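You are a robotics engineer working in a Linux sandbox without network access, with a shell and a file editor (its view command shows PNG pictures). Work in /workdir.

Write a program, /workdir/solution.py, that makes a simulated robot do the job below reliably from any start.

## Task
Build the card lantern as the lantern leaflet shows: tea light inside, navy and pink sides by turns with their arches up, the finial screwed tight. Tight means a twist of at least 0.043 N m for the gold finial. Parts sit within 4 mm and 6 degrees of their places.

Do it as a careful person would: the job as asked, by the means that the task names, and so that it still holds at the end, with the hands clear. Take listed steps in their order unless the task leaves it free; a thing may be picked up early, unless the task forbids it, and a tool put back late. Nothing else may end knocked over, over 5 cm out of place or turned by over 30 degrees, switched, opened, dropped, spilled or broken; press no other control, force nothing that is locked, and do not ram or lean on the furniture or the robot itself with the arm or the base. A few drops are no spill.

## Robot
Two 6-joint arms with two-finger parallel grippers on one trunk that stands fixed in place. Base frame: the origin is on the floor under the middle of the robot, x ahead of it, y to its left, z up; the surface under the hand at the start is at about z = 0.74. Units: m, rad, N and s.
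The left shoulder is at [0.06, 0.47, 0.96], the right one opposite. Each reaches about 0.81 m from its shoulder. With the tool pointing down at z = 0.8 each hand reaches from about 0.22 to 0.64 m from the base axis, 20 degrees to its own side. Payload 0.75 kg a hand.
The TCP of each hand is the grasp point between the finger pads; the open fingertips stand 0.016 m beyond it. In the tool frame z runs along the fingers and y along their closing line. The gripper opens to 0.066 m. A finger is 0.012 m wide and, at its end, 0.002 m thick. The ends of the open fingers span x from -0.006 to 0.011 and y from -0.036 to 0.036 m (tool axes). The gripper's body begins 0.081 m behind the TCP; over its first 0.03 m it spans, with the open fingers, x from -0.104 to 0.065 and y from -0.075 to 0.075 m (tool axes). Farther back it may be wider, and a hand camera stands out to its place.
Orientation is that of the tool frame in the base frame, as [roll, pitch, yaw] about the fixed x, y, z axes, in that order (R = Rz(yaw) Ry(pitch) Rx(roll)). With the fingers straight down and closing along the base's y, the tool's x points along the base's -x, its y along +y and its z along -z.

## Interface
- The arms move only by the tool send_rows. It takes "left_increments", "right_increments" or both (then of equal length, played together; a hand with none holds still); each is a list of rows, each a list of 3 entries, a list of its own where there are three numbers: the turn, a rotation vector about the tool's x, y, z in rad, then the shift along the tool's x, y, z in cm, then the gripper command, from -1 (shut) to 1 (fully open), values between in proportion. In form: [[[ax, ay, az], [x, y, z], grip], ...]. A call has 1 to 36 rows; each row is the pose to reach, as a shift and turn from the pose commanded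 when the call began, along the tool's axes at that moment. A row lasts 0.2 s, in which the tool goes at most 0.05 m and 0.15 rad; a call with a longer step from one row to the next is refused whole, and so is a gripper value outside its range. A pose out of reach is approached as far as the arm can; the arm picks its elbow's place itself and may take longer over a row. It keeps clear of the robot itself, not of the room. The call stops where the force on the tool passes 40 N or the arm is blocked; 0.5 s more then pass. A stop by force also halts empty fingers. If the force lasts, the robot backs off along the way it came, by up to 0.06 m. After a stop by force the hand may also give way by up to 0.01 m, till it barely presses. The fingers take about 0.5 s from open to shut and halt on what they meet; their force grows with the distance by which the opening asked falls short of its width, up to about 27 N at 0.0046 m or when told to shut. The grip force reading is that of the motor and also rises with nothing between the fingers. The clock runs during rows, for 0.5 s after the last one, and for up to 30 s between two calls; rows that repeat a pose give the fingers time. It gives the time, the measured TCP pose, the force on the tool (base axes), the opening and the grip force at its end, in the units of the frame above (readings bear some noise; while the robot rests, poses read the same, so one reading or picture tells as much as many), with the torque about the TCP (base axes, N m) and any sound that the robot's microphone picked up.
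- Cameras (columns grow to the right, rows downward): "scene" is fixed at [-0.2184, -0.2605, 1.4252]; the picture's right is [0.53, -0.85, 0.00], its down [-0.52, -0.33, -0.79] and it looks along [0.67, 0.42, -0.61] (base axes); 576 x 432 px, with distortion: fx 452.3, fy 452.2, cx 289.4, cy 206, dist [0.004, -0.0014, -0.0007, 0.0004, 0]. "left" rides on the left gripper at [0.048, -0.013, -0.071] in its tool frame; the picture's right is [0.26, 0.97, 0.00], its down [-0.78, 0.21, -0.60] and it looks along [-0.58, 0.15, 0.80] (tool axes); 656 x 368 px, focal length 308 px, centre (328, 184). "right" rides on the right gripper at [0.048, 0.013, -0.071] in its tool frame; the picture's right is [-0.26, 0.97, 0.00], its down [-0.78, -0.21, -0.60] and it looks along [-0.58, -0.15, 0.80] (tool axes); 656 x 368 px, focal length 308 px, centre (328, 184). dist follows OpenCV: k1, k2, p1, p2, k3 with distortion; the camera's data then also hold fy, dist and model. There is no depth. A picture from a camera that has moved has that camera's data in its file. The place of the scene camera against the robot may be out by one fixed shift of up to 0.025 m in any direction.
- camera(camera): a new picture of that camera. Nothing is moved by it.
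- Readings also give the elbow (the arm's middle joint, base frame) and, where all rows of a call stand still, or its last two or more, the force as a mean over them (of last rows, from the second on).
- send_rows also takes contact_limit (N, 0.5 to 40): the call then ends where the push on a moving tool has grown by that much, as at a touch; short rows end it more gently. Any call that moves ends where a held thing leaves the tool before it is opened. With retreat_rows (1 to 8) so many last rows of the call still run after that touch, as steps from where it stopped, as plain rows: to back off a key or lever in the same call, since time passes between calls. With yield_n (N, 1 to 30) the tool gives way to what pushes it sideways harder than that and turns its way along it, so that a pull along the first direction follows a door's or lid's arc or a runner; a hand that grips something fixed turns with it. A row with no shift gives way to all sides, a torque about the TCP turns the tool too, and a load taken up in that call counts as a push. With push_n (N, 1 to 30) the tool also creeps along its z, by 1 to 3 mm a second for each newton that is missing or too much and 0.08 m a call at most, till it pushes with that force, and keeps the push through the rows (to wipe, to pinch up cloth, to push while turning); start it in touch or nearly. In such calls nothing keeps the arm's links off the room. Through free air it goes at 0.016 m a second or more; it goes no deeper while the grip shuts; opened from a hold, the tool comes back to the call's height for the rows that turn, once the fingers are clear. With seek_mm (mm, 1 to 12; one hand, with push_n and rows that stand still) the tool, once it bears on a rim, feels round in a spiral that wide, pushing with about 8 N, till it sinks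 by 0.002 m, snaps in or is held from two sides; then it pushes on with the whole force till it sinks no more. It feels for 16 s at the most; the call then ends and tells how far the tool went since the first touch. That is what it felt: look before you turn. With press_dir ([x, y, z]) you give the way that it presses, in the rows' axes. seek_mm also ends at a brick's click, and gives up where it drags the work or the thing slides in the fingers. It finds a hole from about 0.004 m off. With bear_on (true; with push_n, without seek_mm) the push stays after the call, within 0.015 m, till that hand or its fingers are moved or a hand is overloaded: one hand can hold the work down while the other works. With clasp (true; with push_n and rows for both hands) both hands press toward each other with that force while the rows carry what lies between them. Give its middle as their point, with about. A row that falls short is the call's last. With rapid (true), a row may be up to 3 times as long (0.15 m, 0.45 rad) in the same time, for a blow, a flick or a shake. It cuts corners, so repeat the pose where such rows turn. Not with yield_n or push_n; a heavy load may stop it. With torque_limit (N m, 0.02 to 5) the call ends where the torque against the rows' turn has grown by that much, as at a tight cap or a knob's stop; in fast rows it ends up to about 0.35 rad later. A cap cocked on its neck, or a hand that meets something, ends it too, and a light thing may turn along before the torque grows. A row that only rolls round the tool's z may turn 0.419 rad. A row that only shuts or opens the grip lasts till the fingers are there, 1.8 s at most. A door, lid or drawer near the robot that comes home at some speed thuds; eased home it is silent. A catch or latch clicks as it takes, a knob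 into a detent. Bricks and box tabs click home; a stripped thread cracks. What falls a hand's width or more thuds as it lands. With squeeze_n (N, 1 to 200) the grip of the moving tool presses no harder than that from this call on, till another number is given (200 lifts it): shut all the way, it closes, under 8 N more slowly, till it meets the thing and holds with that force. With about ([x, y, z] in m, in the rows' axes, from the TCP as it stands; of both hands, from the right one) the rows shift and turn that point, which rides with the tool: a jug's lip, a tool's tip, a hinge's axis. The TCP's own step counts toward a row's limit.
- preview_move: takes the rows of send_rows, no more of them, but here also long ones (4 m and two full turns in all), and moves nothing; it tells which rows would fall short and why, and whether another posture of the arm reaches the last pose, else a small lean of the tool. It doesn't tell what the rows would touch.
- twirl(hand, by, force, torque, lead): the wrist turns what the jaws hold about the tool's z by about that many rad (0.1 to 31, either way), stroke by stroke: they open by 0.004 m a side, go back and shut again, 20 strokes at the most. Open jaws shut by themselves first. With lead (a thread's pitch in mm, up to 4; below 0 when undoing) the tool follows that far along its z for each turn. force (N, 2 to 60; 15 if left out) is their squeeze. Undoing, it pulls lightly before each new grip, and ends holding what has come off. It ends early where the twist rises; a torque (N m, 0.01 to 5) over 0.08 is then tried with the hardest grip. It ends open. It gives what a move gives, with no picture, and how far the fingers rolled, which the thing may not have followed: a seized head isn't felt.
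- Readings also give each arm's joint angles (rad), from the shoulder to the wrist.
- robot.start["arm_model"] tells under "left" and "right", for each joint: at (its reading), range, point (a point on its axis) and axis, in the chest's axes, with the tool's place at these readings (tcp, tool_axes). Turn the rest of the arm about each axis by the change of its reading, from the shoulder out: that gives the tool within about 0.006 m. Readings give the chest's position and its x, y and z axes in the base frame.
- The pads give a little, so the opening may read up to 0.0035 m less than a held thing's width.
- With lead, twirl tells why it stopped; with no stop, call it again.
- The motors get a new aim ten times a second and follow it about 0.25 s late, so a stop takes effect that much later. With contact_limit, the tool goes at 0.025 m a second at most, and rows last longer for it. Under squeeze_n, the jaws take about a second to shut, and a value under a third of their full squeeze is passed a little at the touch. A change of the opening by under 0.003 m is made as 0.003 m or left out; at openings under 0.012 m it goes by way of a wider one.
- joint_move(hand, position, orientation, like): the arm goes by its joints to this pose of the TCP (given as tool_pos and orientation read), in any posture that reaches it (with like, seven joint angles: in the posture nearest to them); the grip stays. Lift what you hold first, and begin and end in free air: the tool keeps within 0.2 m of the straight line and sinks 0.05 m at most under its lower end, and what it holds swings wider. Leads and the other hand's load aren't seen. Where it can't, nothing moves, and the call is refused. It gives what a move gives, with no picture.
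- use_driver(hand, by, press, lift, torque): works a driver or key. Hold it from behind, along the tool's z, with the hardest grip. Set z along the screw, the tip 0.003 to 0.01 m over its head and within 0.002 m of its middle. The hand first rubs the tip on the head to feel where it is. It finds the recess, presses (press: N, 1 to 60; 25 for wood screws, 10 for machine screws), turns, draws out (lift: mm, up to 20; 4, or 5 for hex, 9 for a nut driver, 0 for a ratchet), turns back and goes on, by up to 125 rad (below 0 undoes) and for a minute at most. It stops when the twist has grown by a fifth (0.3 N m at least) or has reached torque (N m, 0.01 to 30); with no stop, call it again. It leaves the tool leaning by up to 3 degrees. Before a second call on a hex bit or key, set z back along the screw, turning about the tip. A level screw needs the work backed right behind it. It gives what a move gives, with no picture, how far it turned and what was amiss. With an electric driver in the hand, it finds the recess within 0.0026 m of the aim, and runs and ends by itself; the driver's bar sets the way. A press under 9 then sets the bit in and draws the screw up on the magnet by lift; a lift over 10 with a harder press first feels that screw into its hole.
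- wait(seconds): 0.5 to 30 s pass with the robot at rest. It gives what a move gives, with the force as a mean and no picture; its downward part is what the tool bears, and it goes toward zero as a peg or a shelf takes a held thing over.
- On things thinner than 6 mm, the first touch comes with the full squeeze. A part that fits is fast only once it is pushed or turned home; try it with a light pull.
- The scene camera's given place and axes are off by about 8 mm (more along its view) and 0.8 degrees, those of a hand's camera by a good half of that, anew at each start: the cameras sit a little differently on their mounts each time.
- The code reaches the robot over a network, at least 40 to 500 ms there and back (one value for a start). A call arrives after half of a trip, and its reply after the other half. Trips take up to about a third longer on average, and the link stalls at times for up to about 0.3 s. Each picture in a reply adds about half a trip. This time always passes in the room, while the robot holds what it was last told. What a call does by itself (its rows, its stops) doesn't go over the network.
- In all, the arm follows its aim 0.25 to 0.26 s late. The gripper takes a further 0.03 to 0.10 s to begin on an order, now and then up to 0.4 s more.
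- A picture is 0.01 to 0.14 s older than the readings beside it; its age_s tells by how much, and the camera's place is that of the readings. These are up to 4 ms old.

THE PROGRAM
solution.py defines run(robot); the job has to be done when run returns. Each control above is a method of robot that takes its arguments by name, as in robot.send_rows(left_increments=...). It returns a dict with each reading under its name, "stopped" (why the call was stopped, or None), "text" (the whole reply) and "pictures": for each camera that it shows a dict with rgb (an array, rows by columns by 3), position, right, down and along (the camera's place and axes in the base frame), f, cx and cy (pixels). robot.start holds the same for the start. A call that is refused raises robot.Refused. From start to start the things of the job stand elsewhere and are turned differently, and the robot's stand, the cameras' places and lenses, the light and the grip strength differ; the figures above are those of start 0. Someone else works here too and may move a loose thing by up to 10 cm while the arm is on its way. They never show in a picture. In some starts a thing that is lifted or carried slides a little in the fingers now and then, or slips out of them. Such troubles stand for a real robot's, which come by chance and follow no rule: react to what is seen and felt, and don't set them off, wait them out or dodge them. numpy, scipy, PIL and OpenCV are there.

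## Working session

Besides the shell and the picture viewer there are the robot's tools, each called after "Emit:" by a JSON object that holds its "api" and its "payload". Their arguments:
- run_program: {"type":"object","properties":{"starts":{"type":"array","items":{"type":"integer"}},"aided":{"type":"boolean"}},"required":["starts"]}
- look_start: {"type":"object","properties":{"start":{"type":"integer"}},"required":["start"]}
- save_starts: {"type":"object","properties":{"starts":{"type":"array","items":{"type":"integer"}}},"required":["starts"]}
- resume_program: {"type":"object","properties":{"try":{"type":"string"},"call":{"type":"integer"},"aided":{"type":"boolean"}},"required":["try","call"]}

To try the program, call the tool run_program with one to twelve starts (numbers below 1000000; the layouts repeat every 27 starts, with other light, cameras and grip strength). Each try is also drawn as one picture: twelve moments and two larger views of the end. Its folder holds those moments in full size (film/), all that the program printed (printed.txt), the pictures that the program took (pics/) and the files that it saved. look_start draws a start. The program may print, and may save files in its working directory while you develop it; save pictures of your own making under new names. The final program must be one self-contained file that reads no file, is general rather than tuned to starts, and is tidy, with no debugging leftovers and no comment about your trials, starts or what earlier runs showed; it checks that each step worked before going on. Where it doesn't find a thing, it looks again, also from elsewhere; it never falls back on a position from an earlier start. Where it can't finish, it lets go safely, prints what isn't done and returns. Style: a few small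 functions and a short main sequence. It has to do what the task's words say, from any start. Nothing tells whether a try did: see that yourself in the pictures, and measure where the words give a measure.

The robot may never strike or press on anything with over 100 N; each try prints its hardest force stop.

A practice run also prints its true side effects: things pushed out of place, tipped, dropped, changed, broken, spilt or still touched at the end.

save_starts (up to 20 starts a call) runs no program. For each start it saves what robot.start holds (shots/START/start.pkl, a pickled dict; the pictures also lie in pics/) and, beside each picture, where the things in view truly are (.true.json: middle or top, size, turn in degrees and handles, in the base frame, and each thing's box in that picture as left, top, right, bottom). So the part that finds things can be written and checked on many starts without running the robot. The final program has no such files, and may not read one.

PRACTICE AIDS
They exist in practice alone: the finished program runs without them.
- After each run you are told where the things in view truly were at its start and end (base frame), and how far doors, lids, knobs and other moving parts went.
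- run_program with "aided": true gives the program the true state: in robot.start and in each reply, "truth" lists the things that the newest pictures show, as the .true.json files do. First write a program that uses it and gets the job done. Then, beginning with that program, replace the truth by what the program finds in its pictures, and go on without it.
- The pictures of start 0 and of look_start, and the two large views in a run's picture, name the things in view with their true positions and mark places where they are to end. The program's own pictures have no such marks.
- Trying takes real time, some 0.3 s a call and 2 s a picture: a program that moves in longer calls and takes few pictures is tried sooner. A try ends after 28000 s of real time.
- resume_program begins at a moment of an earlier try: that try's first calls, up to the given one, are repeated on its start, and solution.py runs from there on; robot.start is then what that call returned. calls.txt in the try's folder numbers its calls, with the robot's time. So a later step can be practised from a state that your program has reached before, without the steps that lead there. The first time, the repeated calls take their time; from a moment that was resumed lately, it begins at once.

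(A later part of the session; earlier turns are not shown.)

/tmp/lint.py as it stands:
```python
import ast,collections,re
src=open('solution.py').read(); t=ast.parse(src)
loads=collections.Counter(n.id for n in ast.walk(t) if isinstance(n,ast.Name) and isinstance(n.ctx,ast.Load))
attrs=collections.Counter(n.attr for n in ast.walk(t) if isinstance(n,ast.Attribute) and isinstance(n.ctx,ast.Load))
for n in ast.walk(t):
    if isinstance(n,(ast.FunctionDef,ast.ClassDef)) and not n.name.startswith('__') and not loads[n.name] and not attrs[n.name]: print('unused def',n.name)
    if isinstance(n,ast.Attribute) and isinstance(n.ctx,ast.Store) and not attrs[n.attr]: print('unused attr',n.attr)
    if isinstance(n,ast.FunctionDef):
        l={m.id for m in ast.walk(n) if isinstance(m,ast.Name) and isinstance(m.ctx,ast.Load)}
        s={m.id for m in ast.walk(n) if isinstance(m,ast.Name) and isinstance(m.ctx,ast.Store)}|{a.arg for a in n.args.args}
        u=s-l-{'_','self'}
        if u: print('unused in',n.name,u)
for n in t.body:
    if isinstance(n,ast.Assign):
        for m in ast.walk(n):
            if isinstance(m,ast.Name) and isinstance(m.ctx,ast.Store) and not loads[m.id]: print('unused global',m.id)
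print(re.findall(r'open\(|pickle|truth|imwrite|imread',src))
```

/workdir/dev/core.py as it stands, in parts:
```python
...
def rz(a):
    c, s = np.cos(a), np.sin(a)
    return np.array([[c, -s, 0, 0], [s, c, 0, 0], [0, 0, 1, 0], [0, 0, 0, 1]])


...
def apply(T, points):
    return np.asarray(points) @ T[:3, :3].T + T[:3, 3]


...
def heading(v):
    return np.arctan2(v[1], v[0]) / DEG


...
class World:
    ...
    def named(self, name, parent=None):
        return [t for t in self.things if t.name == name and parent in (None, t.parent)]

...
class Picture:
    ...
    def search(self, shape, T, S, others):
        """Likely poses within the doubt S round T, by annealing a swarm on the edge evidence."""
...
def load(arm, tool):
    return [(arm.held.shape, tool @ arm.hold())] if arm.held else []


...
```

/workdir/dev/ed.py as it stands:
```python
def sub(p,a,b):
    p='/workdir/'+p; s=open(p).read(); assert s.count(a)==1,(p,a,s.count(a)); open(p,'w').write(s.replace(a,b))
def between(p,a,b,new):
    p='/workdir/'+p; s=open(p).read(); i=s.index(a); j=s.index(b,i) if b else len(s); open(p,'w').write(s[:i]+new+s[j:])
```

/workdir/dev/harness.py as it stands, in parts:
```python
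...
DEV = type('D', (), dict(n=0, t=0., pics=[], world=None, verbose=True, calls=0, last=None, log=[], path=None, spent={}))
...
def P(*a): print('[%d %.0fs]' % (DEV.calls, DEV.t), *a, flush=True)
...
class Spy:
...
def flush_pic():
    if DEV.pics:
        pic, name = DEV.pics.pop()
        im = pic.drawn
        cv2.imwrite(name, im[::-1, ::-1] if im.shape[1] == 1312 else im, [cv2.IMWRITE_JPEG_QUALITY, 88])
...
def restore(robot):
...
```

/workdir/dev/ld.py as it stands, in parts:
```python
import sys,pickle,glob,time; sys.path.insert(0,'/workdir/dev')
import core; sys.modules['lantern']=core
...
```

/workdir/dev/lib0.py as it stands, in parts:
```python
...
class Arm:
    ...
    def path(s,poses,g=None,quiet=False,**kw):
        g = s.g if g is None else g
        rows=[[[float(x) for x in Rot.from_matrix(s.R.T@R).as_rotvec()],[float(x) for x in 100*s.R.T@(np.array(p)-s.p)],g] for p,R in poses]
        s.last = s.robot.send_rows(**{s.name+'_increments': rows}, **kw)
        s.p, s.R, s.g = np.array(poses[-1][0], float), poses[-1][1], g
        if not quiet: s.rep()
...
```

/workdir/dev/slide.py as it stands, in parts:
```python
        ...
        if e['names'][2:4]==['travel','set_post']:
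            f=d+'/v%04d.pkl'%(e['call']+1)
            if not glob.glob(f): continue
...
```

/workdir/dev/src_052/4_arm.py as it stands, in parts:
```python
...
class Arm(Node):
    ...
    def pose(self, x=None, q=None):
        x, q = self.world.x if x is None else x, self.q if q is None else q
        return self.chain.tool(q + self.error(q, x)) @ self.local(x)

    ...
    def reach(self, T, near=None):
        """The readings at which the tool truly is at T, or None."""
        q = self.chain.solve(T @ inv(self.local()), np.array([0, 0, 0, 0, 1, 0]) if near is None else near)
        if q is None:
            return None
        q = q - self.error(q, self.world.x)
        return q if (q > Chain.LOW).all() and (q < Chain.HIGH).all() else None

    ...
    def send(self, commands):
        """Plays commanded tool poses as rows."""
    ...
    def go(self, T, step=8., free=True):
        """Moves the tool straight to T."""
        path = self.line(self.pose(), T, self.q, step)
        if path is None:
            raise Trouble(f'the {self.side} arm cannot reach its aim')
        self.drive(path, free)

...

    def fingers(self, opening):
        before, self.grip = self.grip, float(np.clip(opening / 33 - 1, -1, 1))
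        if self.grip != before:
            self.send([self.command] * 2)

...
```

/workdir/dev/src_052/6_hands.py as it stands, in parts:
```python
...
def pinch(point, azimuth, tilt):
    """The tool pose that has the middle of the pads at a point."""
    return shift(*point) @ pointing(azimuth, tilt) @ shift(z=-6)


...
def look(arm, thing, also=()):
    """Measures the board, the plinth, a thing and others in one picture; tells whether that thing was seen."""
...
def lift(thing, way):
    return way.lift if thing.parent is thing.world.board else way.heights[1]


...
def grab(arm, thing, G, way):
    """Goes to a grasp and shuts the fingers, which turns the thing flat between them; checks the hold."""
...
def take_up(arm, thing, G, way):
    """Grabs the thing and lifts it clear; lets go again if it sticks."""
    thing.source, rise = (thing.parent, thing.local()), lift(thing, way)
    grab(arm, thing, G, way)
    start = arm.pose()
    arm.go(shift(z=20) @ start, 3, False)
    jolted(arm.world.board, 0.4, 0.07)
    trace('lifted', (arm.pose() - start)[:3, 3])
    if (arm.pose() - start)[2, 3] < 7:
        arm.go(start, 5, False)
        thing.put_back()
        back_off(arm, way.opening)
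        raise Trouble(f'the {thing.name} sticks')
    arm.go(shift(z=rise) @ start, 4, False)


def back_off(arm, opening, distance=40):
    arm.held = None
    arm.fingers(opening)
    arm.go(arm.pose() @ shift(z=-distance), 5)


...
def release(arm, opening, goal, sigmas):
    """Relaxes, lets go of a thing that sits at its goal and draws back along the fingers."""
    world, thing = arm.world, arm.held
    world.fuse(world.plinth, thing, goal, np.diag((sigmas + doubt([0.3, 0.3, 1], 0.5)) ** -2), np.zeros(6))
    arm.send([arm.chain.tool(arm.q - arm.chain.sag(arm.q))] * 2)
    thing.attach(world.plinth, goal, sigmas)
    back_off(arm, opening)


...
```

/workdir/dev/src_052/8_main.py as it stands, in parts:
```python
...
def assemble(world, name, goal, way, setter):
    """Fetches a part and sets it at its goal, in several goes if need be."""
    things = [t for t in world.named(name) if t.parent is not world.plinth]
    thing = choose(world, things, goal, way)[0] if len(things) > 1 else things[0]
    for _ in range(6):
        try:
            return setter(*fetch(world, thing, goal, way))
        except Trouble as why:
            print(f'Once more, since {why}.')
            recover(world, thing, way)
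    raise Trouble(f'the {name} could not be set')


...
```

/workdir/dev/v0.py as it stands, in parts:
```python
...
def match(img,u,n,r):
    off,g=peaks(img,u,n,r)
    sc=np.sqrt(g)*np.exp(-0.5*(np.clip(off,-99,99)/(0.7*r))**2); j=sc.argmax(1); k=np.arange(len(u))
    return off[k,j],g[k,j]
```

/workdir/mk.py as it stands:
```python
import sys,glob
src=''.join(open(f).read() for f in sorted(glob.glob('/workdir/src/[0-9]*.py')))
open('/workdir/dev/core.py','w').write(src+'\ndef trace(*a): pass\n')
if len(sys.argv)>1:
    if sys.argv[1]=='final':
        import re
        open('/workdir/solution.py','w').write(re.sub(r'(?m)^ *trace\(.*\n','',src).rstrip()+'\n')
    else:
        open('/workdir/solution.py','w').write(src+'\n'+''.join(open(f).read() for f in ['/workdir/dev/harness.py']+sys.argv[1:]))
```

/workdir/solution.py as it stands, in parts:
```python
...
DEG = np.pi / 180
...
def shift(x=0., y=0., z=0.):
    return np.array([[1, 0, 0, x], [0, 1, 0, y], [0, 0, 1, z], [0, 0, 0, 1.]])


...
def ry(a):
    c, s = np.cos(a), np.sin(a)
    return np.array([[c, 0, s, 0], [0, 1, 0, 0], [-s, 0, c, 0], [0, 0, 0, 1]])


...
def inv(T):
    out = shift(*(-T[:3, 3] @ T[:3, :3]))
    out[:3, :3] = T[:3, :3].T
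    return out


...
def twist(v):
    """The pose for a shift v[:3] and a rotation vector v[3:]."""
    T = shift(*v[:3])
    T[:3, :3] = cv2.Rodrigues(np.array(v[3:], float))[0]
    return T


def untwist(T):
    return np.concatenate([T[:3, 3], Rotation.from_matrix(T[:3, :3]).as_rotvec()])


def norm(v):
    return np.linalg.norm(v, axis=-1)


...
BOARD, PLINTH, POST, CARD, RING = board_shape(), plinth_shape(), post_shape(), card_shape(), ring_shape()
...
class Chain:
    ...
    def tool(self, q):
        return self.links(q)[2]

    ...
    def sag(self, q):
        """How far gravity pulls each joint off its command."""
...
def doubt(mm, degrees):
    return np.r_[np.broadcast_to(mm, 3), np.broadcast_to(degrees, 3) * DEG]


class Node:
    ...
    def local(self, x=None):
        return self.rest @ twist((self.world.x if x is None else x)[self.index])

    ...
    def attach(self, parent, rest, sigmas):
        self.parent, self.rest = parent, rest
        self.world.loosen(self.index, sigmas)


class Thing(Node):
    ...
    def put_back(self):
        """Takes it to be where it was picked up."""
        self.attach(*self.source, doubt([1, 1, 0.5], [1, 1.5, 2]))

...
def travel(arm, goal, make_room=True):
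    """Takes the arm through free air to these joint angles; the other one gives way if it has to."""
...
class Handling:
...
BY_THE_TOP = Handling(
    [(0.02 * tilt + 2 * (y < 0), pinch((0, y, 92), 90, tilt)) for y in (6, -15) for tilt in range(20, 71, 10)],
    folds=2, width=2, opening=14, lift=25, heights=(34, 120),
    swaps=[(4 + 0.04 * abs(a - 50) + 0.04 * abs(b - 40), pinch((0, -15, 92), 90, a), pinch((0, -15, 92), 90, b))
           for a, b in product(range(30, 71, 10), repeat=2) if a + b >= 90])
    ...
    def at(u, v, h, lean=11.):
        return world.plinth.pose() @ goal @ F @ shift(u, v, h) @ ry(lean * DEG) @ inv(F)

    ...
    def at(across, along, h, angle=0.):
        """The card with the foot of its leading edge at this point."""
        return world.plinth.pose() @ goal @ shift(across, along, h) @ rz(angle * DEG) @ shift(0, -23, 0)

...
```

```bash
cd /workdir; cat > /tmp/e.py <<'E'
import sys; sys.path.insert(0,'dev')
from ed import *
sub('src/6_hands.py','''    """Grabs the thing and lifts it clear; lets go again if it sticks."""
    thing.source, rise = (thing.parent, thing.local()), lift(thing, way)
    grab(arm, thing, G, way)
''','''    """Grabs the thing so that it stands upright in its holder and lifts it clear; lets go again if it sticks."""
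    thing.source, rise = (thing.parent, thing.local()), lift(thing, way)
    thing.rest = thing.rest @ twist([0, 0, 0, *np.cross([0, 0, 1], G[:3, 1]) * (thing.local() @ G)[2, 1]])
    grab(arm, thing, G, way)
''')
sub('src/6_hands.py','''    if (arm.pose() - start)[2, 3] < 7:
        arm.go(start, 5, False)
        thing.put_back()
''','''    if (arm.pose() - start)[2, 3] < 7:
        arm.send([arm.command] * 5)
    if (arm.pose() - start)[2, 3] < 7:
        arm.relax()
    if (arm.pose() - start)[2, 3] < 7:
        thing.put_back()
''')
sub('src/6_hands.py','''    arm.send([arm.chain.tool(arm.q - arm.chain.sag(arm.q))] * 2)
''','''    arm.relax()
''')
sub('src/4_arm.py','''    def fingers(self, opening):''','''    def relax(self):
        """Stops pushing and pulling."""
        self.send([self.chain.tool(self.q - self.chain.sag(self.q))] * 2)

    def fingers(self, opening):''')
E
python /tmp/e.py; cat > dev/lean.py <<'E'
def run(robot):
    robot = Spy(robot); w = restore(robot); way = BY_THE_TOP
    try:
        card = min((t for t in w.things if t.shape is CARD), key=lambda t: norm(t.local()[:2, 3] - [79, -130]))
        arm = w.arms[1]; G = pinch((0, -15, 92), 90, 50)
        for k, lean in enumerate([None, 0, 0.5] * 9):
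            arm.fingers(14); travel(arm, arm.reach(card.pose() @ G @ shift(z=-60)))
            travel(arm, arm.reach(card.pose() @ G @ shift(z=-40)))
            look(arm, card); seen = untwist(card.local()) / doubt(1, 1)
            if lean is not None:
                card.rest = card.rest @ twist([0, 0, 0, *np.cross([0, 0, 1], G[:3, 1]) * (card.local() @ G)[2, 1]]) @ ry(lean * DEG)
            aim = untwist(card.local()) / doubt(1, 1)
            grab(arm, card, G, way)
            start = arm.pose(); at = untwist(inv(w.board.pose()) @ card.pose()) / doubt(1, 1)
            arm.go(shift(z=10) @ start, 3, False)
            P('TEST', lean, 'seen', seen[[1, 4]], 'aim %.1f' % aim[4], 'held', at[[0, 4]], 'rise', (arm.pose() - start)[:3, 3])
            arm.go(start @ shift(), 3, False); arm.relax()
            y = (inv(w.board.pose()) @ card.pose())[1, 3]
            card.attach(w.board, shift(79, y) @ ry(-1.3 * DEG), doubt([0.5, 1, 0.1], [0.2, 1.5, 1]))
            back_off(arm, 14)
    finally: flush_pic(); pickle.dump(DEV.log, open('log.pkl', 'wb')); print(' ' * 2500); P('END')
E
python mk.py; python mk.py dev/lean.py; grep -c relax solution.py
```

```text
4
```

Emit:
{"api": "resume_program", "payload": {"try": "045_start210", "call": 22}}

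```text
start 210: the program crashed; ended at 245 s after 147 calls; force stops 0; side effects: none; picture: runs/057_start210/film.png
truly, at the start (base frame, m): grooved post middle [0.518, 0.271, 0.81], turned -60.0 degrees; grooved post middle [0.518, 0.323, 0.81], turned -60.0 degrees; grooved post middle [0.518, 0.375, 0.81], turned -60.0 degrees; grooved post middle [0.576, 0.271, 0.81], turned -60.0 degrees; grooved post middle [0.576, 0.323, 0.81], turned -60.0 degrees; grooved post middle [0.576, 0.375, 0.81], turned -60.0 degrees; navy star side middle [0.514, -0.02, 0.8], turned -90.0 degrees; pink flower side middle [0.514, -0.096, 0.8], turned -90.0 degrees; navy star side middle [0.514, -0.172, 0.8], turned -90.0 degrees; pink flower side middle [0.58, -0.02, 0.8], turned -90.0 degrees; navy star side middle [0.58, -0.096, 0.8], turned -90.0 degrees; pink flower side middle [0.58, -0.172, 0.8], turned -90.0 degrees; battery tea light middle [0.399, 0.152, 0.768], turned -94.0 degrees; crown ring middle [0.385, 0.315, 0.762], turned -90.0 degrees; lantern roof middle [0.318, -0.136, 0.78], turned 104.0 degrees; gold finial middle [0.397, 0.056, 0.761], turned 157.0 degrees
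truly, at the end (base frame, m): grooved post middle [0.518, 0.271, 0.81], turned -60.0 degrees; grooved post middle [0.518, 0.323, 0.81], turned -60.0 degrees; grooved post middle [0.518, 0.375, 0.81], turned -60.0 degrees; grooved post middle [0.576, 0.271, 0.81], turned -60.0 degrees; grooved post middle [0.576, 0.323, 0.81], turned -60.0 degrees; grooved post middle [0.576, 0.375, 0.81], turned -60.0 degrees; navy star side middle [0.514, -0.02, 0.8], turned -90.0 degrees; pink flower side middle [0.514, -0.096, 0.8], turned -90.0 degrees; navy star side middle [0.514, -0.172, 0.8], turned -90.0 degrees; pink flower side middle [0.583, -0.007, 0.8], turned -90.0 degrees; navy star side middle [0.581, -0.096, 0.8], turned -90.0 degrees; pink flower side middle [0.58, -0.172, 0.8], turned -90.0 degrees; battery tea light middle [0.399, 0.152, 0.768], turned -94.0 degrees; crown ring middle [0.385, 0.315, 0.762], turned -90.0 degrees; lantern roof middle [0.318, -0.136, 0.78], turned 104.0 degrees; gold finial middle [0.397, 0.056, 0.761], turned 157.0 degrees
                                                                                                                                                                                                                                                                                                                                                                                                                                                                                                                                                                                                                                                                                                                                                                                                                                                                                                                                                                                                                                                                                                                                                                                                                                                                                                                                                                        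                                                                                                                                                                                                                                                                                                                                                                                                                                                                                                                                                                              
[169 245s] END
Traceback (most recent call last):
  File "solution.py", line 1885, in run
    grab(arm, card, G, way)
    ~~~~^^^^^^^^^^^^^^^^^^^
  File "solution.py", line 1111, in grab
    arm.go(thing.pose() @ G, 5)
    ~~~~~~^^^^^^^^^^^^^^^^^^^^^
  File "solution.py", line 823, in go
    raise Trouble(f'the {self.side} arm cannot reach its aim')
lantern.Trouble: the right arm cannot reach its aim
```

```bash
cd /workdir; grep -E "TEST|Error|reply" runs/057_*/printed.txt | cut -d']' -f2- | sort | cut -c1-130
```

```text
 TEST 0 seen [-123.12    1.95] aim 0.0 held [78.97  0.21] rise [ 0.31  1.62 12.8 ]
 TEST 0 seen [-126.89   -2.13] aim -0.0 held [80.5   0.05] rise [-1.01  2.2  11.4 ]
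 TEST 0 seen [-128.55   -2.55] aim -0.0 held [79.12  0.34] rise [0.08 1.3  9.4 ]
 TEST 0 seen [-131.29   -1.3 ] aim -0.0 held [78.4   0.08] rise [ 0.7   0.92 11.3 ]
 TEST 0.5 seen [-122.72    0.92] aim 0.5 held [79.77  0.48] rise [-0.62  0.2   7.62]
 TEST 0.5 seen [-124.72    0.63] aim 0.5 held [78.94  0.4 ] rise [-0.43 -0.01  5.9 ]
 TEST 0.5 seen [-127.84   -0.26] aim 0.5 held [80.6   0.37] rise [-0.91  2.31 12.09]
 TEST 0.5 seen [-131.55   -0.77] aim 0.5 held [78.88  0.75] rise [-0.51  1.62 14.38]
 TEST None seen [-122.76    0.99] aim 1.0 held [78.85  0.96] rise [-0.07  0.12 15.9 ]
 TEST None seen [-127.97   -0.55] aim -0.5 held [79.18 -0.8 ] rise [ 0.98 -0.18 10.11]
 TEST None seen [-128.39    1.08] aim 1.1 held [79.45  0.91] rise [-0.82  1.41 10.8 ]
 TEST None seen [-129.83   -1.34] aim -1.3 held [79.09 -1.77] rise [0.66 1.12 9.99]
```

```bash
cd /workdir; grep -l "not go home" runs/04[0-3]*/printed.txt; for f in runs/04[0-3]*/printed.txt; do echo -n "$(echo $f | cut -c6-17): "; awk '/PLAN.*crown/{p=1} /CHECKPOINT crown/{p=0} p&&/ lid /' $f | sed -E 's/.*lid \[([^]]*)\].*/\1/' | awk '{printf "(%.1f %.1f h%.1f t%.1f,%.1f) ", $1,$2,$3,$4,$5}'; echo; done | cut -c1-200
```

```text
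runs/040_start4/printed.txt
runs/040_start6/printed.txt
runs/042_start106/printed.txt
runs/042_start18/printed.txt
040_start1/p: (-0.5 -1.6 h16.0 t0.4,0.0) (0.6 -0.2 h3.5 t0.0,-0.1) (0.3 0.1 h14.6 t-0.1,0.2) (1.5 1.2 h0.9 t0.3,-0.5) 
040_start10/: (0.5 0.5 h16.9 t0.2,-0.2) (-0.1 -1.3 h1.3 t-0.6,-0.1) 
040_start13/: (-0.8 -1.1 h13.5 t-0.3,-0.1) (-0.8 -0.7 h2.1 t-0.0,-0.2) 
040_start17/: (0.9 -0.6 h13.4 t-0.1,-0.3) (0.5 -0.1 h3.1 t-0.1,-0.3) 
040_start19/: (0.6 0.0 h14.6 t0.1,-0.3) (0.9 -1.6 h1.5 t-0.2,-0.3) 
040_start2/p: (1.2 2.6 h18.4 t0.2,0.0) (0.1 -0.9 h3.9 t0.1,-0.2) 
040_start22/: (1.1 -0.8 h14.0 t-0.1,-0.0) (0.5 -0.1 h1.8 t0.0,-0.3) 
040_start4/p: (1.2 -0.4 h11.9 t-0.1,-0.3) (0.1 3.2 h6.8 t0.1,0.2) (0.5 0.2 h6.6 t-0.2,0.1) (0.3 -0.5 h6.2 t-1.4,0.1) (0.7 0.7 h5.0 t-4.5,0.2) (0.0 -1.1 h14.5 t0.1,-0.4) (1.5 0.4 h1.7 t-0.1,-0.1) 
040_start5/p: (0.6 1.5 h17.7 t0.2,0.0) (-0.8 -0.9 h2.8 t-0.1,-0.0) 
040_start6/p: (2.2 -0.9 h16.7 t-0.4,-0.0) (-0.8 0.2 h6.3 t-0.1,0.1) (0.1 -1.2 h6.6 t-0.5,0.1) (0.0 -0.9 h5.5 t1.1,-0.1) (0.7 -1.3 h5.1 t1.2,-0.3) (-1.4 0.2 h13.0 t-0.0,-0.2) (0.6 2.2 h0.1 t0.3,0.1) 
040_start7/p: (2.5 1.8 h14.3 t0.0,-0.1) (-1.0 -1.2 h3.3 t0.1,0.1) 
040_start9/p: (-0.1 0.6 h15.2 t-0.0,0.0) (0.8 -0.3 h0.3 t0.3,-0.2) 
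041_start11/: (2.0 0.7 h13.2 t-0.2,-0.3) (0.1 -1.1 h3.6 t-0.3,-0.2) 
041_start12/: (-0.1 2.1 h13.6 t0.1,-0.4) (0.3 1.7 h-0.1 t0.2,0.1) 
041_start14/: (0.6 -0.1 h14.4 t-0.0,-0.2) (-0.3 -1.1 h1.6 t-0.0,0.2) 
041_start15/: (0.6 1.3 h16.1 t0.2,0.1) (-0.1 0.1 h4.2 t-0.0,0.0) 
041_start16/: (1.4 -0.1 h9.0 t-0.4,-0.6) (0.2 -1.1 h1.5 t-0.3,-0.3) 
041_start18/: (-0.4 -0.0 h17.2 t-0.3,-0.2) (0.9 -0.3 h2.9 t0.0,-0.1) 
041_start20/: (0.8 -0.5 h11.9 t-0.3,-0.5) (0.6 -1.9 h0.3 t-0.6,-0.2) 
041_start21/: 
041_start23/: (0.5 -0.3 h15.3 t-0.1,-0.3) (0.7 -0.5 h1.4 t-0.1,0.1) 
041_start24/: (2.4 1.6 h9.6 t0.7,-0.3) (0.3 0.7 h0.1 t0.5,-0.2) 
041_start25/: (-0.2 -0.2 h15.1 t-0.0,-0.2) (-0.6 0.5 h3.5 t0.2,0.0) 
041_start8/p: (2.6 0.3 h12.0 t0.3,-0.4) (-1.7 -0.3 h6.6 t-0.1,0.4) (0.1 -0.7 h7.2 t-0.1,-0.1) (-0.7 -0.3 h3.5 t0.2,-0.2) 
042_start100: (0.6 0.0 h14.9 t0.0,-0.4) (0.7 -0.8 h2.4 t-0.4,-0.0) 
042_start101: (0.5 0.4 h13.4 t0.3,-0.2) (0.6 0.9 h0.7 t0.2,-0.1) 
042_start102: (1.1 -0.1 h14.4 t0.3,-0.4) (-0.7 1.5 h6.3 t0.3,0.3) (0.6 -0.7 h1.6 t0.1,-0.2) 
042_start103: (0.7 -0.6 h13.4 t-0.2,-0.2) (0.5 -1.1 h0.5 t-0.6,-0.4) 
042_start104: (0.9 -0.1 h12.6 t0.0,-0.2) (0.3 -1.1 h1.0 t-0.5,-0.4) 
042_start105: (0.7 1.9 h14.7 t0.3,-0.4) (-0.7 1.1 h-0.1 t0.5,-0.2) 
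042_start106: (0.4 -0.8 h13.8 t0.2,-0.1) (0.7 0.4 h6.3 t0.1,-0.0) (-0.4 1.1 h6.5 t-0.1,0.0) (0.8 1.5 h5.4 t3.6,0.0) (1.1 -0.0 h14.2 t0.3,0.0) (0.8 -1.1 h2.5 t-0.3,-0.5) 
042_start107: (2.7 1.6 h14.8 t-0.0,-0.4) (-0.2 -1.1 h0.4 t-0.4,-0.3) 
042_start18/: (0.3 0.5 h15.2 t0.3,-0.2) (0.5 -0.5 h6.4 t0.4,0.6) (0.9 0.1 h6.3 t0.4,0.6) (-0.5 -0.9 h6.7 t-0.2,0.2) (-2.0 0.7 h16.3 t0.1,0.2) (0.2 -1.2 h6.3 t0.5,0.7) (1.0 -0.8 h6.6 t0.2,0.4) (1.6 -2.
042_start20/: 
042_start21/: (0.3 -0.5 h14.1 t0.1,-0.3) (-0.4 -0.7 h3.0 t-0.2,-0.1) 
042_start26/: (2.8 1.0 h10.5 t-0.2,-0.4) (-0.6 -0.8 h3.1 t0.0,0.0) 
043_start18/: (0.3 0.8 h14.1 t-0.0,-0.1) (0.1 1.1 h2.0 t0.1,-0.2) 
043_start20/: (0.3 0.1 h14.6 t-0.4,0.0) (-0.3 1.1 h6.3 t-1.4,0.6) (0.1 -0.9 h5.4 t-3.1,0.2) (1.3 -1.2 h4.8 t-1.0,0.5) 
```

```bash
cd /workdir; for f in runs/04[0-3]*/printed.txt; do awk '/PLAN.*crown/{p=1} /CHECKPOINT crown/{p=0} p&&/ lid /' $f | sed -E 's/.*lid \[([^]]*)\].*/\1/' | awk -v n=$(echo $f | cut -c6-17) '$3>8.5{g=1;y=$6;next} g{printf "%s %s yaw %.1f>%.1f xy %.1f %.1f\n", ($3>5?"MISS":"ok"), n, y, $6,$1,$2; g=0}'; done | sort | awk '{printf "%s | ", $0} NR%2==0{print ""}' | sed 's/_start/_/g'
```

```text
MISS 040_4/p yaw 0.1>-0.7 xy 0.1 3.2 | MISS 040_6/p yaw 0.0>-0.1 xy -0.8 0.2 | 
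MISS 041_8/p yaw -0.4>0.4 xy -1.7 -0.3 | MISS 042_102 yaw 0.2>-0.3 xy -0.7 1.5 | 
MISS 042_106 yaw 0.4>-0.3 xy 0.7 0.4 | MISS 042_18/ yaw -0.1>0.1 xy 0.2 -1.2 | 
MISS 042_18/ yaw -0.1>0.1 xy 0.5 -0.5 | MISS 042_18/ yaw -0.2>0.3 xy 0.8 0.3 | 
MISS 042_18/ yaw -0.3>0.2 xy 0.8 -0.9 | MISS 042_18/ yaw -0.4>0.3 xy 1.0 -0.9 | 
MISS 042_18/ yaw 0.4>0.1 xy 0.4 -1.3 | MISS 043_20/ yaw -0.3>0.0 xy -0.3 1.1 | 
ok 040_1/p yaw -0.1>0.2 xy 1.5 1.2 | ok 040_1/p yaw -0.3>0.1 xy 0.6 -0.2 | 
ok 040_10/ yaw 0.0>0.0 xy -0.1 -1.3 | ok 040_13/ yaw 0.2>0.3 xy -0.8 -0.7 | 
ok 040_17/ yaw 0.2>-0.0 xy 0.5 -0.1 | ok 040_19/ yaw -0.2>0.0 xy 0.9 -1.6 | 
ok 040_2/p yaw -0.3>0.2 xy 0.1 -0.9 | ok 040_22/ yaw -0.0>0.1 xy 0.5 -0.1 | 
ok 040_4/p yaw -0.3>-0.2 xy 1.5 0.4 | ok 040_5/p yaw -0.1>0.2 xy -0.8 -0.9 | 
ok 040_6/p yaw -0.0>-0.2 xy 0.6 2.2 | ok 040_7/p yaw -0.2>0.2 xy -1.0 -1.2 | 
ok 040_9/p yaw 0.6>-0.2 xy 0.8 -0.3 | ok 041_11/ yaw -0.1>-0.0 xy 0.1 -1.1 | 
ok 041_12/ yaw -0.4>0.2 xy 0.3 1.7 | ok 041_14/ yaw -0.0>0.3 xy -0.3 -1.1 | 
ok 041_15/ yaw -0.1>0.4 xy -0.1 0.1 | ok 041_16/ yaw -0.1>0.3 xy 0.2 -1.1 | 
ok 041_18/ yaw -0.1>0.1 xy 0.9 -0.3 | ok 041_20/ yaw -0.0>-0.1 xy 0.6 -1.9 | 
ok 041_23/ yaw 0.2>-0.2 xy 0.7 -0.5 | ok 041_24/ yaw 0.3>0.2 xy 0.3 0.7 | 
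ok 041_25/ yaw 0.1>0.1 xy -0.6 0.5 | ok 042_100 yaw 0.1>-0.3 xy 0.7 -0.8 | 
ok 042_101 yaw 0.0>0.3 xy 0.6 0.9 | ok 042_103 yaw 0.2>-0.4 xy 0.5 -1.1 | 
ok 042_104 yaw -0.1>0.4 xy 0.3 -1.1 | ok 042_105 yaw -0.1>-0.0 xy -0.7 1.1 | 
ok 042_106 yaw -0.1>0.0 xy 0.8 -1.1 | ok 042_107 yaw 0.0>0.2 xy -0.2 -1.1 | 
ok 042_21/ yaw 0.2>-0.1 xy -0.4 -0.7 | ok 042_26/ yaw -0.3>0.2 xy -0.6 -0.8 | 
ok 043_18/ yaw -0.1>0.5 xy 0.1 1.1 | 
```

```bash
cd /workdir; cat dev/ld.py | head -20; cat > dev/ringmiss.py <<'E'
import sys,re,glob,pickle; sys.path.insert(0,'/workdir/dev')
from ld import *
import core
for f in sorted(glob.glob('/workdir/runs/04[0-3]*/printed.txt')):
    if '042_start18' in f: continue
    on=False; armed=False
    for l in open(f):
        if re.search('PLAN.*crown',l): on=True
        if 'CHECKPOINT crown' in l: on=False
        m=re.match(r'\[(\d+) .* lid \[([^]]*)\]',l)
        if on and m:
            v=[float(x) for x in m[2].split()]
            if v[2]>8.5: armed=True
            elif armed:
                armed=False
                w=pickle.load(open(f.replace('printed.txt','v%04d.pkl'%int(m[1])),'rb'))[0]
                out=[]
                for p in sorted(w.named('post'),key=lambda p:core.heading(p.rest[:,3])):
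                    a=core.rz(core.heading(p.rest[:,3])*core.DEG)
                    d=core.apply(core.inv(a),core.apply(p.local(),[0,0,121]))[:2]-[52,0]
                    out.append('%4.1f,%4.1f'%tuple(d))
                if v[2]>5 or f[-14] in '0179': print('MISS' if v[2]>5 else 'ok  ',f[14:26],' | '.join(out))
E
python dev/ringmiss.py | sort | head -18
```

```text
import sys,pickle,glob,time; sys.path.insert(0,'/workdir/dev')
import core; sys.modules['lantern']=core
from core import *
core.shape_named=lambda n:getattr(core,n)
np.set_printoptions(precision=2,suppress=True,linewidth=170)
def fmt(T):
    v = untwist(T); return '%s%s' % (v[:3].round(2), (v[3:] / DEG).round(2))
def cp(pat): return pickle.load(open(sorted(glob.glob('/workdir/runs/'+pat))[-1],'rb'))[0]
def pic(pat):
    w,cam,rgb,lens=pickle.load(open(sorted(glob.glob('/workdir/runs/'+pat))[-1],'rb'))
    if rgb.ndim<3: rgb=cv2.imdecode(rgb,1)
    return Picture(cam,dict(rgb=rgb,f=lens.focal,cx=lens.centre[0]+.5,cy=lens.centre[1]+.5))
MISS 040_start4/p  0.0,-0.0 |  0.0,-0.0 | -0.0,-0.0 |  0.0,-0.0 |  0.0, 0.0 |  0.0, 0.0
MISS 040_start6/p  0.0,-0.0 |  0.0,-0.0 | -0.0,-0.0 |  0.0,-0.0 |  0.0, 0.0 |  0.0, 0.0
MISS 041_start8/p  0.0,-0.0 |  0.0,-0.0 | -0.0,-0.0 |  0.0,-0.0 |  0.0, 0.0 |  0.0, 0.0
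MISS 042_start102  0.0,-0.0 |  0.0,-0.0 | -0.0,-0.0 |  0.0,-0.0 |  0.0, 0.0 |  0.0, 0.0
MISS 042_start106  0.0,-0.0 |  0.0,-0.0 | -0.0,-0.0 |  0.0,-0.0 |  0.0, 0.0 |  0.0, 0.0
MISS 043_start20/  0.0,-0.0 |  0.0,-0.0 | -0.0,-0.0 |  0.0,-0.0 |  0.0, 0.0 |  0.0, 0.0
ok   040_start10/  0.0,-0.0 |  0.0,-0.0 | -0.0,-0.0 |  0.0,-0.0 |  0.0, 0.0 |  0.0, 0.0
ok   040_start13/  0.0,-0.0 |  0.0,-0.0 | -0.0,-0.0 |  0.0,-0.0 |  0.0, 0.0 |  0.0, 0.0
ok   040_start17/  0.0,-0.0 |  0.0,-0.0 | -0.0,-0.0 |  0.0,-0.0 |  0.0, 0.0 |  0.0, 0.0
ok   040_start19/  0.0,-0.0 |  0.0,-0.0 | -0.0,-0.0 |  0.0,-0.0 |  0.0, 0.0 |  0.0, 0.0
ok   041_start11/  0.0,-0.0 |  0.0,-0.0 | -0.0,-0.0 |  0.0,-0.0 |  0.0, 0.0 |  0.0, 0.0
ok   041_start12/  0.0,-0.0 |  0.0,-0.0 | -0.0,-0.0 |  0.0,-0.0 |  0.0, 0.0 |  0.0, 0.0
ok   041_start14/  0.0,-0.0 |  0.0,-0.0 | -0.0,-0.0 |  0.0,-0.0 |  0.0, 0.0 |  0.0, 0.0
ok   041_start15/  0.0,-0.0 |  0.0,-0.0 | -0.0,-0.0 |  0.0,-0.0 |  0.0, 0.0 |  0.0, 0.0
ok   041_start16/  0.0,-0.0 |  0.0,-0.0 | -0.0,-0.0 |  0.0,-0.0 |  0.0, 0.0 |  0.0, 0.0
ok   041_start18/  0.0,-0.0 |  0.0,-0.0 | -0.0,-0.0 |  0.0,-0.0 |  0.0, 0.0 |  0.0, 0.0
ok   042_start100  0.0,-0.0 |  0.0,-0.0 | -0.0,-0.0 |  0.0,-0.0 |  0.0, 0.0 |  0.0, 0.0
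ok   042_start101  0.0,-0.0 |  0.0,-0.0 | -0.0,-0.0 |  0.0,-0.0 |  0.0, 0.0 |  0.0, 0.0
```

```bash
cd /workdir; cat > dev/ringmiss.py <<'E'
import sys,re,glob,pickle; sys.path.insert(0,'/workdir/dev')
from ld import *
for f in sorted(glob.glob('/workdir/runs/04[0-3]*/printed.txt')):
    if '042_start18' in f: continue
    on=False; armed=None; posts=[]
    for l in open(f):
        if re.search('PLAN.*crown',l): on=True
        if 'CHECKPOINT crown' in l: on=False
        m=re.match(r'\[(\d+) .* fit . post (\S+) m\S+ \[([^]]*)\]\[([^]]*)\]',l)
        if m: posts.append((int(m[1]),float(m[2]),np.array(m[3].split(),float),np.array(m[4].split(),float)))
        m=re.match(r'\[(\d+) .* lid \[([^]]*)\]',l)
        if on and m:
            v=[float(x) for x in m[2].split()]; c=int(m[1])
            if v[2]>8.5: armed=(c,[p for p in posts if p[0]==c])
            elif armed:
                w=pickle.load(open(f.replace('printed.txt','v%04d.pkl'%armed[0]),'rb'))[0]; out=[]; ps=armed[1]; armed=None
                if len(ps)!=6: continue
                for p,(_,s,t,r) in zip(w.named('post'),ps):
                    d=apply(inv(rz(heading(p.rest[:,3])*DEG)),apply(p.rest@twist([*t,*r*DEG]),[0,0,121]))[:2]-[52,0]
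                    out.append((heading(p.rest[:,3]),'%4.1f,%4.1f'%tuple(d) if s>.5 else '    -    '))
                if v[2]>5 or f[-13] in '019': print('MISS' if v[2]>5 else 'ok  ',f[14:26],' | '.join(o for _,o in sorted(out)))
E
python dev/ringmiss.py | sort | head -16
```

```text
MISS 040_start4/p  1.8, 1.4 |  1.4,-1.8 | -0.6, 0.2 | -0.0, 0.4 |  0.2, 0.3 |     -    
MISS 040_start6/p  0.2,-0.4 | -0.1, 0.2 | -0.4, 0.1 |  4.1, 3.2 |  0.1, 0.4 |     -    
MISS 042_start102 -0.2, 0.2 |  1.4,-0.7 | -0.2, 0.1 | -1.3, 2.4 |  2.3,-0.7 |  0.0, 0.1
MISS 042_start106 -0.3, 0.1 | -0.0, 0.1 | -0.2, 0.6 | -5.5,-3.0 |  2.6,-1.3 | -0.2,-0.0
ok   040_start1/p  0.0,-0.2 |  1.8, 1.3 | -4.8, 2.4 | -0.2, 2.5 |  0.4, 0.1 | -0.0,-0.3
ok   040_start1/p  0.3, 0.1 | -0.6,-1.2 | -3.0,-1.3 |  3.3,-1.3 |  0.1, 0.1 |  0.3, 0.1
ok   040_start10/ -0.2,-0.0 | -0.1,-0.3 | -0.0, 0.4 |  6.3, 4.1 |  3.9,-2.3 |  0.1,-0.1
ok   040_start9/p -0.1, 0.2 | -0.7, 0.2 |  0.0, 0.6 |  0.5, 0.6 | -0.5, 0.3 |  1.1,-1.9
ok   041_start20/  1.7, 2.1 |  2.5,-1.9 | -0.3, 0.1 | -5.8,-2.1 |  0.0, 0.0 |  0.2,-0.1
ok   042_start100  0.2, 0.2 |  5.4,-3.4 | -0.2, 0.3 | -5.4,-2.8 | -1.0, 0.3 | -0.4, 0.3
ok   042_start101  1.6, 1.2 |  0.6,-0.6 |     -     | -0.3,-0.3 | -0.3, 0.6 |  0.0, 0.3
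ok   042_start21/  0.1, 0.0 |  0.5,-0.4 | -0.3, 0.5 |     -     |  0.1,-0.2 | -0.2,-0.8
```

```bash
cd /workdir; sed -i 's/    for _ in range(6):\n        try:/XX/' src/8_main.py; python - <<'E'
import sys; sys.path.insert(0,'/workdir/dev')
from ed import *
sub('src/8_main.py','''    for _ in range(6):
        try:''','''    for _ in range(8):
        try:''')
E
grep -vE "s (send_rows|camera|joint_move)$" runs/054_start319/calls.txt | head; grep camera runs/054_start319/calls.txt | awk '{printf "%s@%d ",$1,$2}' | cut -c1-900; echo; ls runs/054_start319/pics | grep png | head -75 | sed 's/.png//;s/_\(.\).*/\1/' | tr '\n' ' '
```

```text
8@19 10@25 12@28 15@38 17@41 19@46 21@55 23@61 27@71 33@83 40@98 43@107 55@137 64@163 73@181 75@187 81@202 91@227 94@237 104@258 107@267 115@291 124@310 127@324 133@340 143@361 145@370 151@385 161@406 163@412 170@428 179@447 182@455 190@475 194@488 196@494 198@500 202@506 204@510 213@537 217@550 219@555 221@560 225@566 227@573 238@606 250@634 254@646 256@652 258@657 262@663 265@670 273@692 277@704 279@708 281@712 285@719 287@723 296@751 300@763 302@769 304@774 308@780 310@787 321@812 325@825 327@831 329@835 333@842 337@855 344@871 352@893 354@896 358@902 363@911 365@918 371@937 373@941 375@944 379@950 381@954 386@963 390@979 398@1005 399@1006 401@1009 406@1019 409@1026 414@1040 419@1053 424@1066 429@1079 434@1093 439@1106 444@1119 449@1132 454@1145 459@1158 464@1171 469@1184 474@1197 475@1198 478@1203 480@1205 482@1208 484@1211 486@1214 488@1216 490@1219 492@1221 494@1224 496@1227 498@12

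000l 000r 000s 011l 014l 016l 020r 023r 026r 029r 032r 038r 045r 055r 059l 075r 086r 097r 100r 107r 119l 122r 134r 137l 147l 157l 161l 168l 179l 181l 188l 199l 201l 209l 219l 222r 231l 235l 237l 240l 244l 246r 256l 260l 263l 265l 269l 271r 283l 296r 300r 303r 305r 309r 312r 321l 325l 327l 329l 333l 335r 345l 349l 352l 354l 358l 360r 372l 376l 378l 380l 384l 388r 396r 404l 
```

```bash
cd /workdir; python mk.py; python mk.py final; python /tmp/lint.py; awk 'length>120' solution.py; diff dev/final_b.py solution.py; cp solution.py dev/final_c.py; rm -rf dev/src_058; cp -r src dev/src_058
```

```text
unused def run
[]
849a850,853
>     def relax(self):
>         """Stops pushing and pulling."""
>         self.send([self.chain.tool(self.q - self.chain.sag(self.q))] * 2)
> 
1113c1117
<     """Grabs the thing and lifts it clear; lets go again if it sticks."""
---
>     """Grabs the thing so that it stands upright in its holder and lifts it clear; lets go again if it sticks."""
1114a1119
>     thing.rest = thing.rest @ twist([0, 0, 0, *np.cross([0, 0, 1], G[:3, 1]) * (thing.local() @ G)[2, 1]])
1120c1125,1128
<         arm.go(start, 5, False)
---
>         arm.send([arm.command] * 5)
>     if (arm.pose() - start)[2, 3] < 7:
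>         arm.relax()
>     if (arm.pose() - start)[2, 3] < 7:
1255c1263
<     arm.send([arm.chain.tool(arm.q - arm.chain.sag(arm.q))] * 2)
---
>     arm.relax()
1696c1704
<     for _ in range(6):
---
>     for _ in range(8):
```

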